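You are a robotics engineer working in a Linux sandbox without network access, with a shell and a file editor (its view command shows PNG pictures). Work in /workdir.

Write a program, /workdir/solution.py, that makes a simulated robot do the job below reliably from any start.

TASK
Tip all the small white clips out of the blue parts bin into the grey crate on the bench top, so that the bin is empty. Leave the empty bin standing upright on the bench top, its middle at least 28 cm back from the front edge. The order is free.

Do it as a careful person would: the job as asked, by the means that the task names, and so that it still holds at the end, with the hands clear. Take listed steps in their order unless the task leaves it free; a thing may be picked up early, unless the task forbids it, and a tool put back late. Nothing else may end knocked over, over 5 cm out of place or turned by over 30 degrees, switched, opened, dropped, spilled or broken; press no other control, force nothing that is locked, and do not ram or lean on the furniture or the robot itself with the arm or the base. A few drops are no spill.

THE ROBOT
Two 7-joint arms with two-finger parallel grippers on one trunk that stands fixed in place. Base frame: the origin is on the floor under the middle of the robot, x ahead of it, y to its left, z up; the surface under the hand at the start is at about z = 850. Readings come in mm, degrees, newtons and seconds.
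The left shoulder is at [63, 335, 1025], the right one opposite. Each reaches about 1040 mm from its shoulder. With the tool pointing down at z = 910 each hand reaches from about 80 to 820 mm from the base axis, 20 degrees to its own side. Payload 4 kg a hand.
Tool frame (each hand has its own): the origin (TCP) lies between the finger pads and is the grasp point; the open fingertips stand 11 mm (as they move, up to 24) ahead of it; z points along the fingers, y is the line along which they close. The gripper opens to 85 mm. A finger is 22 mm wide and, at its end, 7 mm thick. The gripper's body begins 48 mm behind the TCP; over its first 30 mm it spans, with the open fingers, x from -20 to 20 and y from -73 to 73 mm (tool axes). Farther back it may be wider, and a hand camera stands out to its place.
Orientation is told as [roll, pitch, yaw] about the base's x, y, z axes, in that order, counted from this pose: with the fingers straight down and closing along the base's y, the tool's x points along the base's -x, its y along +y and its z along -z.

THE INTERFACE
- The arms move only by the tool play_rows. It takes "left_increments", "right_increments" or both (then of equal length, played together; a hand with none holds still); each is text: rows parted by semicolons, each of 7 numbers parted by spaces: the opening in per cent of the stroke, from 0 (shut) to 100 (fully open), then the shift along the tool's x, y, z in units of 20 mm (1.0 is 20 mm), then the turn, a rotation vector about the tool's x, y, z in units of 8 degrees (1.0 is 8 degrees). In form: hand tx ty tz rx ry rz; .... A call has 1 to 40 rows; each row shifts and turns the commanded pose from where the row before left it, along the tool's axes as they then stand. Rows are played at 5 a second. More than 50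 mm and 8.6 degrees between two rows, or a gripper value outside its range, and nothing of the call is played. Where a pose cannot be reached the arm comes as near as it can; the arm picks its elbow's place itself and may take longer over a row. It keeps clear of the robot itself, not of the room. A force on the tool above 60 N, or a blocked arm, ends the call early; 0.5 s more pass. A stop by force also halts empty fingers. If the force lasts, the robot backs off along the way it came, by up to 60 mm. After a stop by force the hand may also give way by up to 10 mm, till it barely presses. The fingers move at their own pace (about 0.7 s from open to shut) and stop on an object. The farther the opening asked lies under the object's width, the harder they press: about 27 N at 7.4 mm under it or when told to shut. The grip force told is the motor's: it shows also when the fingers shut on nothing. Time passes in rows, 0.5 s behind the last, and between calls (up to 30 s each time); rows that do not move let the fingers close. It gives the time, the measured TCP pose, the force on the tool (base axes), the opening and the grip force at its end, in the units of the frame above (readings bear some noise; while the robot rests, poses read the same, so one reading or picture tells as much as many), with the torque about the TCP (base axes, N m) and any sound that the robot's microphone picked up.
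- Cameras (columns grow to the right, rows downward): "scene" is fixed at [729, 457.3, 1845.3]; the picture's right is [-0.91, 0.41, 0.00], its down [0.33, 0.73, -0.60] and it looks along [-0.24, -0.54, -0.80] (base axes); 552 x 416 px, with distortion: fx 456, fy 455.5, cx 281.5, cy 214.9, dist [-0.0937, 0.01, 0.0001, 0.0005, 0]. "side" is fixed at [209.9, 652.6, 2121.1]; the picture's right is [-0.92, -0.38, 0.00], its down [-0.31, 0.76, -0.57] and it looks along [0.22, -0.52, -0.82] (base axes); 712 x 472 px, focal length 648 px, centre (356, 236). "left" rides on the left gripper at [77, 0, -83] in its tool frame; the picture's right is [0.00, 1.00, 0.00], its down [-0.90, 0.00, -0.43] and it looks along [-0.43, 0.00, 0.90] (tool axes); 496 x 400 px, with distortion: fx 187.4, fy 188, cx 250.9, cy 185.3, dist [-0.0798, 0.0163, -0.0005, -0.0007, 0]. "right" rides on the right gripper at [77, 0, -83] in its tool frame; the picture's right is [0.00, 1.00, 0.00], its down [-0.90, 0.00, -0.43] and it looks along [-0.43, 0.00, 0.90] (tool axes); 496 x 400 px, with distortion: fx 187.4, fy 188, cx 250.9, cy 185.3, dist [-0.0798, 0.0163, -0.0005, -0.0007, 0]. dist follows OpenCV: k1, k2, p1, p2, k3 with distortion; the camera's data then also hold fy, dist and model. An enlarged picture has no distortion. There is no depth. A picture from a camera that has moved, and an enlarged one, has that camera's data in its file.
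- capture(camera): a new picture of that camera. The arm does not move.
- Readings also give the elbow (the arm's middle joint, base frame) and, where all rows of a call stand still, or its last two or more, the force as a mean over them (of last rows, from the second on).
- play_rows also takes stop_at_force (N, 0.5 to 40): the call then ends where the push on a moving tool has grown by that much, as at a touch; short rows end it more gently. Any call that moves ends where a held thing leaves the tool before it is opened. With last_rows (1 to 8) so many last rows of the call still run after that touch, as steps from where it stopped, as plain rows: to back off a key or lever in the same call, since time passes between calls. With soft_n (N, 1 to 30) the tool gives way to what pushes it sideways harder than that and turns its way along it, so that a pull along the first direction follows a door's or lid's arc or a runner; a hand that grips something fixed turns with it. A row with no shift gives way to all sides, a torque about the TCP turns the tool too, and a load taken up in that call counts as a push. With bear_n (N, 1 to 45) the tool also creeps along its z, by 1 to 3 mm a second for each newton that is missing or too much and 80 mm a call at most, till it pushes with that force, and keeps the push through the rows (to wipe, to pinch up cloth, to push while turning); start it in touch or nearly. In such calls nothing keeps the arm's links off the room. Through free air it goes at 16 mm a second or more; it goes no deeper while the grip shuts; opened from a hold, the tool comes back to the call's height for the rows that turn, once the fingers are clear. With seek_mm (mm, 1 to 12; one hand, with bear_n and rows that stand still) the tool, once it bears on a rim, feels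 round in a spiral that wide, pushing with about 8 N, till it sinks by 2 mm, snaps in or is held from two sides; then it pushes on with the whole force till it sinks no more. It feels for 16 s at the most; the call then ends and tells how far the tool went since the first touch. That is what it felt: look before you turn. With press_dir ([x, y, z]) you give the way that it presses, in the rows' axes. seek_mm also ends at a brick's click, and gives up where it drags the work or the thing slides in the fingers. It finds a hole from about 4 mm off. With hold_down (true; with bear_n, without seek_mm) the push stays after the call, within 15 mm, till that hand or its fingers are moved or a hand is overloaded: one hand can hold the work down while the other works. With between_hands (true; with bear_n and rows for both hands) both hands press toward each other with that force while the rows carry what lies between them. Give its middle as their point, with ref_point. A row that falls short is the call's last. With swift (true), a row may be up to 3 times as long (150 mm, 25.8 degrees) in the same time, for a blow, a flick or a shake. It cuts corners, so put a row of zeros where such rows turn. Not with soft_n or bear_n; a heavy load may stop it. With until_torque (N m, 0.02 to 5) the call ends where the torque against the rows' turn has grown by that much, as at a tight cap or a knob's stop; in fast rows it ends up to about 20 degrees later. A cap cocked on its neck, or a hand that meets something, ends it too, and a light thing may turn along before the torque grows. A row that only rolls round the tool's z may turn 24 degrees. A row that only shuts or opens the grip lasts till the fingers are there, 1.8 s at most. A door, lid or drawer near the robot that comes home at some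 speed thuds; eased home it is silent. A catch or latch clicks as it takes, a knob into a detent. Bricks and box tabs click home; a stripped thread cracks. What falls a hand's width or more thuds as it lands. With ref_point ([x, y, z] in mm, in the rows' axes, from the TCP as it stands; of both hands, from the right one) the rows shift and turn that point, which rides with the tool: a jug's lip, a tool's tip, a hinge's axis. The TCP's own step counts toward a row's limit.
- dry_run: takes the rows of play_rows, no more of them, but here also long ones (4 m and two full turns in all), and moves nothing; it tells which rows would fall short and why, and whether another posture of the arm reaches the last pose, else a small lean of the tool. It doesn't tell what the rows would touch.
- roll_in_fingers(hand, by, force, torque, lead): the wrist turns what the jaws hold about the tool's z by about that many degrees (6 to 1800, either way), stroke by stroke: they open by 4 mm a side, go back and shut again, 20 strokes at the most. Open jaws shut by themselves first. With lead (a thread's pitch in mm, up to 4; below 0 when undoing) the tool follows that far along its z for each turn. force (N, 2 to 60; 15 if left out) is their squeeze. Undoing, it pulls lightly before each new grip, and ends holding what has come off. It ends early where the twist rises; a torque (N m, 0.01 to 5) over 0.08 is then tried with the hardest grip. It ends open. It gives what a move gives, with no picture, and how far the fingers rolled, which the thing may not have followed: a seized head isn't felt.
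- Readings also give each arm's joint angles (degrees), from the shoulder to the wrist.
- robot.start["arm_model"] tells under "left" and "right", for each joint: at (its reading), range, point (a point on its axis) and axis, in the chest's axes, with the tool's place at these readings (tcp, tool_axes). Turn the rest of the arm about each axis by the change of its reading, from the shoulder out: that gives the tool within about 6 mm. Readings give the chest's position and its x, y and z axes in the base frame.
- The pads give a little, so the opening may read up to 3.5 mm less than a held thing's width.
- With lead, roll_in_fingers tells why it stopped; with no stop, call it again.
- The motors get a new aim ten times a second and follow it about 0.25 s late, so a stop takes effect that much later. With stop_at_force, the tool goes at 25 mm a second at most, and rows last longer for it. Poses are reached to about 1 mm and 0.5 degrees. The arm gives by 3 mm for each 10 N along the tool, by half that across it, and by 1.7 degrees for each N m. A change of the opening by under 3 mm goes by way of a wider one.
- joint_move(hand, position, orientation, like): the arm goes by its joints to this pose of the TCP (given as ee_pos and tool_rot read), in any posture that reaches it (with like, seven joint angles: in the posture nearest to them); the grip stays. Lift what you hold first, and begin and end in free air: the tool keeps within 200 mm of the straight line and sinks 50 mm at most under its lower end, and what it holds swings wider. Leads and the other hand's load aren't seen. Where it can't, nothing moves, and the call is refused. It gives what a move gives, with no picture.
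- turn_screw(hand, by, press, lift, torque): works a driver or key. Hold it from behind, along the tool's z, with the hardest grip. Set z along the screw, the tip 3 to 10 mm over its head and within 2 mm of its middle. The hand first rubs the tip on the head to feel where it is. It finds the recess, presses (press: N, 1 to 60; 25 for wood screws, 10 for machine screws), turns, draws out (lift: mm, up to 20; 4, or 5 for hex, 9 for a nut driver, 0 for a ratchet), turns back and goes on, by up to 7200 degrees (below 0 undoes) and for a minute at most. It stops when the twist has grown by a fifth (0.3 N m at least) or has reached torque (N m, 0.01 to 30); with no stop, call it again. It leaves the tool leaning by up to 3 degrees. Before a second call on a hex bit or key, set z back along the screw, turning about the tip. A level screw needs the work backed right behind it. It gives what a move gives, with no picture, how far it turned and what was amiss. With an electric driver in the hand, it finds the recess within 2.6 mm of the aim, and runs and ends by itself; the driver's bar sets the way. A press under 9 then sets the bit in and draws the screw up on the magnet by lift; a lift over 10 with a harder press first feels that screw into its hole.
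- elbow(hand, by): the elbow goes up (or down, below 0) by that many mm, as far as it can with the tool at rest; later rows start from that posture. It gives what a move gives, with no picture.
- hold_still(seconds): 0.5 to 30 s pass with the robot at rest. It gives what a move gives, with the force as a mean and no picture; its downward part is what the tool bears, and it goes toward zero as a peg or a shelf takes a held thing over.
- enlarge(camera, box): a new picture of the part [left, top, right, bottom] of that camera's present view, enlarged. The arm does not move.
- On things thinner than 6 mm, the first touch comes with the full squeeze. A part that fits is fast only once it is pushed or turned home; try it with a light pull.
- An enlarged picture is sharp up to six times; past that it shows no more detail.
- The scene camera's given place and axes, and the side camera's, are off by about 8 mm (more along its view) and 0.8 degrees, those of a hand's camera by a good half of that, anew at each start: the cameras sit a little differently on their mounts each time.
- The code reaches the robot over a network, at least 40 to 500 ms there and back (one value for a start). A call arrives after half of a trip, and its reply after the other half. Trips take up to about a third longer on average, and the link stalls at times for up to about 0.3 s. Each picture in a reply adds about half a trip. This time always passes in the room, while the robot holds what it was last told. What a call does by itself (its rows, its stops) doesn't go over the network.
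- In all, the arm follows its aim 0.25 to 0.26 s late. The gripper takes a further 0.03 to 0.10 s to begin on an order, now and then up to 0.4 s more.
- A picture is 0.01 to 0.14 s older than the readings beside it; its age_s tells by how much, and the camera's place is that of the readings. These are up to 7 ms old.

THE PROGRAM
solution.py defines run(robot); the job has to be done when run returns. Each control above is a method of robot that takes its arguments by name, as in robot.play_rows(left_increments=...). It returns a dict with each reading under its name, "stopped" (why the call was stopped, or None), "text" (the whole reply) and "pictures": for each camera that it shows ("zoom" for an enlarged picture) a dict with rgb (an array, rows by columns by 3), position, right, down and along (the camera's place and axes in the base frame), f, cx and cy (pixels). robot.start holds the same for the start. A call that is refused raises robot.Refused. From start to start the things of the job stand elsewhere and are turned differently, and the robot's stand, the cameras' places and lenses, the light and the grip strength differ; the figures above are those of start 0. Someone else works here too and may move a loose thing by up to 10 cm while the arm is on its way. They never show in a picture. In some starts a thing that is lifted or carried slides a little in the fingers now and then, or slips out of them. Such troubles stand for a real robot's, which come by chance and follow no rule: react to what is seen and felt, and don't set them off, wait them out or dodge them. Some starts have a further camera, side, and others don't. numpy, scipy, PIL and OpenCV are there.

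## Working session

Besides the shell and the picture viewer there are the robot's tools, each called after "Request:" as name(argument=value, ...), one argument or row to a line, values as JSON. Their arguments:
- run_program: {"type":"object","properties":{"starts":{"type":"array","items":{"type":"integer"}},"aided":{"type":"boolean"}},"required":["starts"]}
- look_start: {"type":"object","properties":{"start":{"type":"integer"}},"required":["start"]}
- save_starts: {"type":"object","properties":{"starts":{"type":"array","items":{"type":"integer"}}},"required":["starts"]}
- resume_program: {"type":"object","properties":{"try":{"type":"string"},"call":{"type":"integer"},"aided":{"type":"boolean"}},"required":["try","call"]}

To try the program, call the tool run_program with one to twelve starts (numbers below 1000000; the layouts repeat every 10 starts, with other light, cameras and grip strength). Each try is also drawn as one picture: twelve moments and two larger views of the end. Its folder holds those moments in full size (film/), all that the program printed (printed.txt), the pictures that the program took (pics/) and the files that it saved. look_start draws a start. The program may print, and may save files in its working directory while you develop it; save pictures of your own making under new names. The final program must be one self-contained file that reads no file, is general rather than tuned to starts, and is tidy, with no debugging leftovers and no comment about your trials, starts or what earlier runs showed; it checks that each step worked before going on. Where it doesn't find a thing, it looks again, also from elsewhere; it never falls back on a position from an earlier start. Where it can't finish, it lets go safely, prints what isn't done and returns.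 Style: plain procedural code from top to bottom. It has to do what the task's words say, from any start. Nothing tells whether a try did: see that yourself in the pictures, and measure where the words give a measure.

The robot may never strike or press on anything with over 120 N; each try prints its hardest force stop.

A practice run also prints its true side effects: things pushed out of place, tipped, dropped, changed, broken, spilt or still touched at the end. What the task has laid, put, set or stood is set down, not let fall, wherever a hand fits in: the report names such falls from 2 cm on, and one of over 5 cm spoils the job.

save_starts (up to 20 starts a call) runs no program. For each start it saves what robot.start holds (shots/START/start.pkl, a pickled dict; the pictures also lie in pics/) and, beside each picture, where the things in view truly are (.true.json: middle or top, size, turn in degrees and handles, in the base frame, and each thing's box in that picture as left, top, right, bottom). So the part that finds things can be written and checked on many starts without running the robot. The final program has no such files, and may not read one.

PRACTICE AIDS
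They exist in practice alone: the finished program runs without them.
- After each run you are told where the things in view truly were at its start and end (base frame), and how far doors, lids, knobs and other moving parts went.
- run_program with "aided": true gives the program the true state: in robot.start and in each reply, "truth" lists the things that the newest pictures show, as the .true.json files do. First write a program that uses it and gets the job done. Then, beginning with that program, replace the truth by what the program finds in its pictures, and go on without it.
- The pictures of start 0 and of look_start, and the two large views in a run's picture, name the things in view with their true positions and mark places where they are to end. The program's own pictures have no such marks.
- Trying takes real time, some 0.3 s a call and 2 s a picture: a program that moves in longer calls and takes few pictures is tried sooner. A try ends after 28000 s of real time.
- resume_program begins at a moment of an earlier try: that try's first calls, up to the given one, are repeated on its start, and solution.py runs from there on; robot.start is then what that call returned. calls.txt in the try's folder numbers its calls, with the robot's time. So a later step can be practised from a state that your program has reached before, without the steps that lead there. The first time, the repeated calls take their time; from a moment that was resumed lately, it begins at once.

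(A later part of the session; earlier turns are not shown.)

Request:
resume_program(
  try="016_start119",
  call=12,
  aided=true,
)

```text
start 119: the program ran to its end; ended at 35 s after 1 calls; force stops 0; side effects: clip bin is still touched; picture: runs/020_start119/film.png
truly, at the start (base frame, mm): clips bin middle [668.0, 66.0, 912.0], turned 67.0 degrees; grey crate middle [528.0, -262.0, 910.0], turned -7.0 degrees; white trim clip middle [735.0, -30.0, 861.0], turned 36.0 degrees; white trim clip middle [735.0, 6.0, 861.0], turned -147.0 degrees; white trim clip middle [701.0, -15.0, 861.0], turned -49.0 degrees; white trim clip middle [706.0, 24.0, 861.0], turned 60.0 degrees; white trim clip middle [721.0, -11.0, 861.0], turned 177.0 degrees; white trim clip middle [754.0, 46.0, 861.0], turned 165.0 degrees; white trim clip middle [676.0, 11.0, 861.0], turned -168.0 degrees; white trim clip middle [718.0, 48.0, 861.0], turned -125.0 degrees; white trim clip middle [733.0, 25.0, 861.0], turned -46.0 degrees; checking bench top [720.0, 70.0, 850.0], turned -90.0 degrees
truly, at the end (base frame, mm): clips bin middle [666.0, 64.0, 913.0], turned 68.0 degrees; grey crate middle [528.0, -262.0, 910.0], turned -7.0 degrees; white trim clip middle [741.0, -27.0, 862.0], turned 41.0 degrees; white trim clip middle [746.0, 24.0, 861.0], turned 93.0 degrees; white trim clip middle [670.0, -1.0, 862.0], turned 64.0 degrees; white trim clip middle [721.0, 44.0, 861.0], turned -170.0 degrees; white trim clip middle [723.0, -11.0, 862.0], turned 176.0 degrees; white trim clip middle [757.0, 50.0, 861.0], turned 164.0 degrees; white trim clip middle [640.0, 21.0, 862.0], turned 180.0 degrees; white trim clip middle [749.0, 59.0, 861.0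], turned 115.0 degrees; white trim clip middle [730.0, 34.0, 861.0], turned -51.0 degrees; checking bench top [720.0, 70.0, 850.0], turned -90.0 degrees; red runner middle [910.0, -110.0, 876.0], turned -15.0 degrees; magnifying glass middle [970.0, 120.0, 859.0], turned -86.0 degrees; green colour chip middle [840.0, 8.0, 1309.0], turned -90.0 degrees; yellow colour chip middle [840.0, -70.0, 1309.0], turned -89.0 degrees
{'time': 35.1, 'left_ee_pos': [643.0, -4.9, 989.5], 'left_gripper_width': 3.3, 'left_grip_force': 31.1, 'stopped': None, 'heard': None}
[('clips bin', [666.0, 64.0, 913.0], 0)]
```

```bash
cd /workdir && cp main.py solution.py && cmp solution.py runs/016_start119/solution.py && echo restored
```

```text
restored
```

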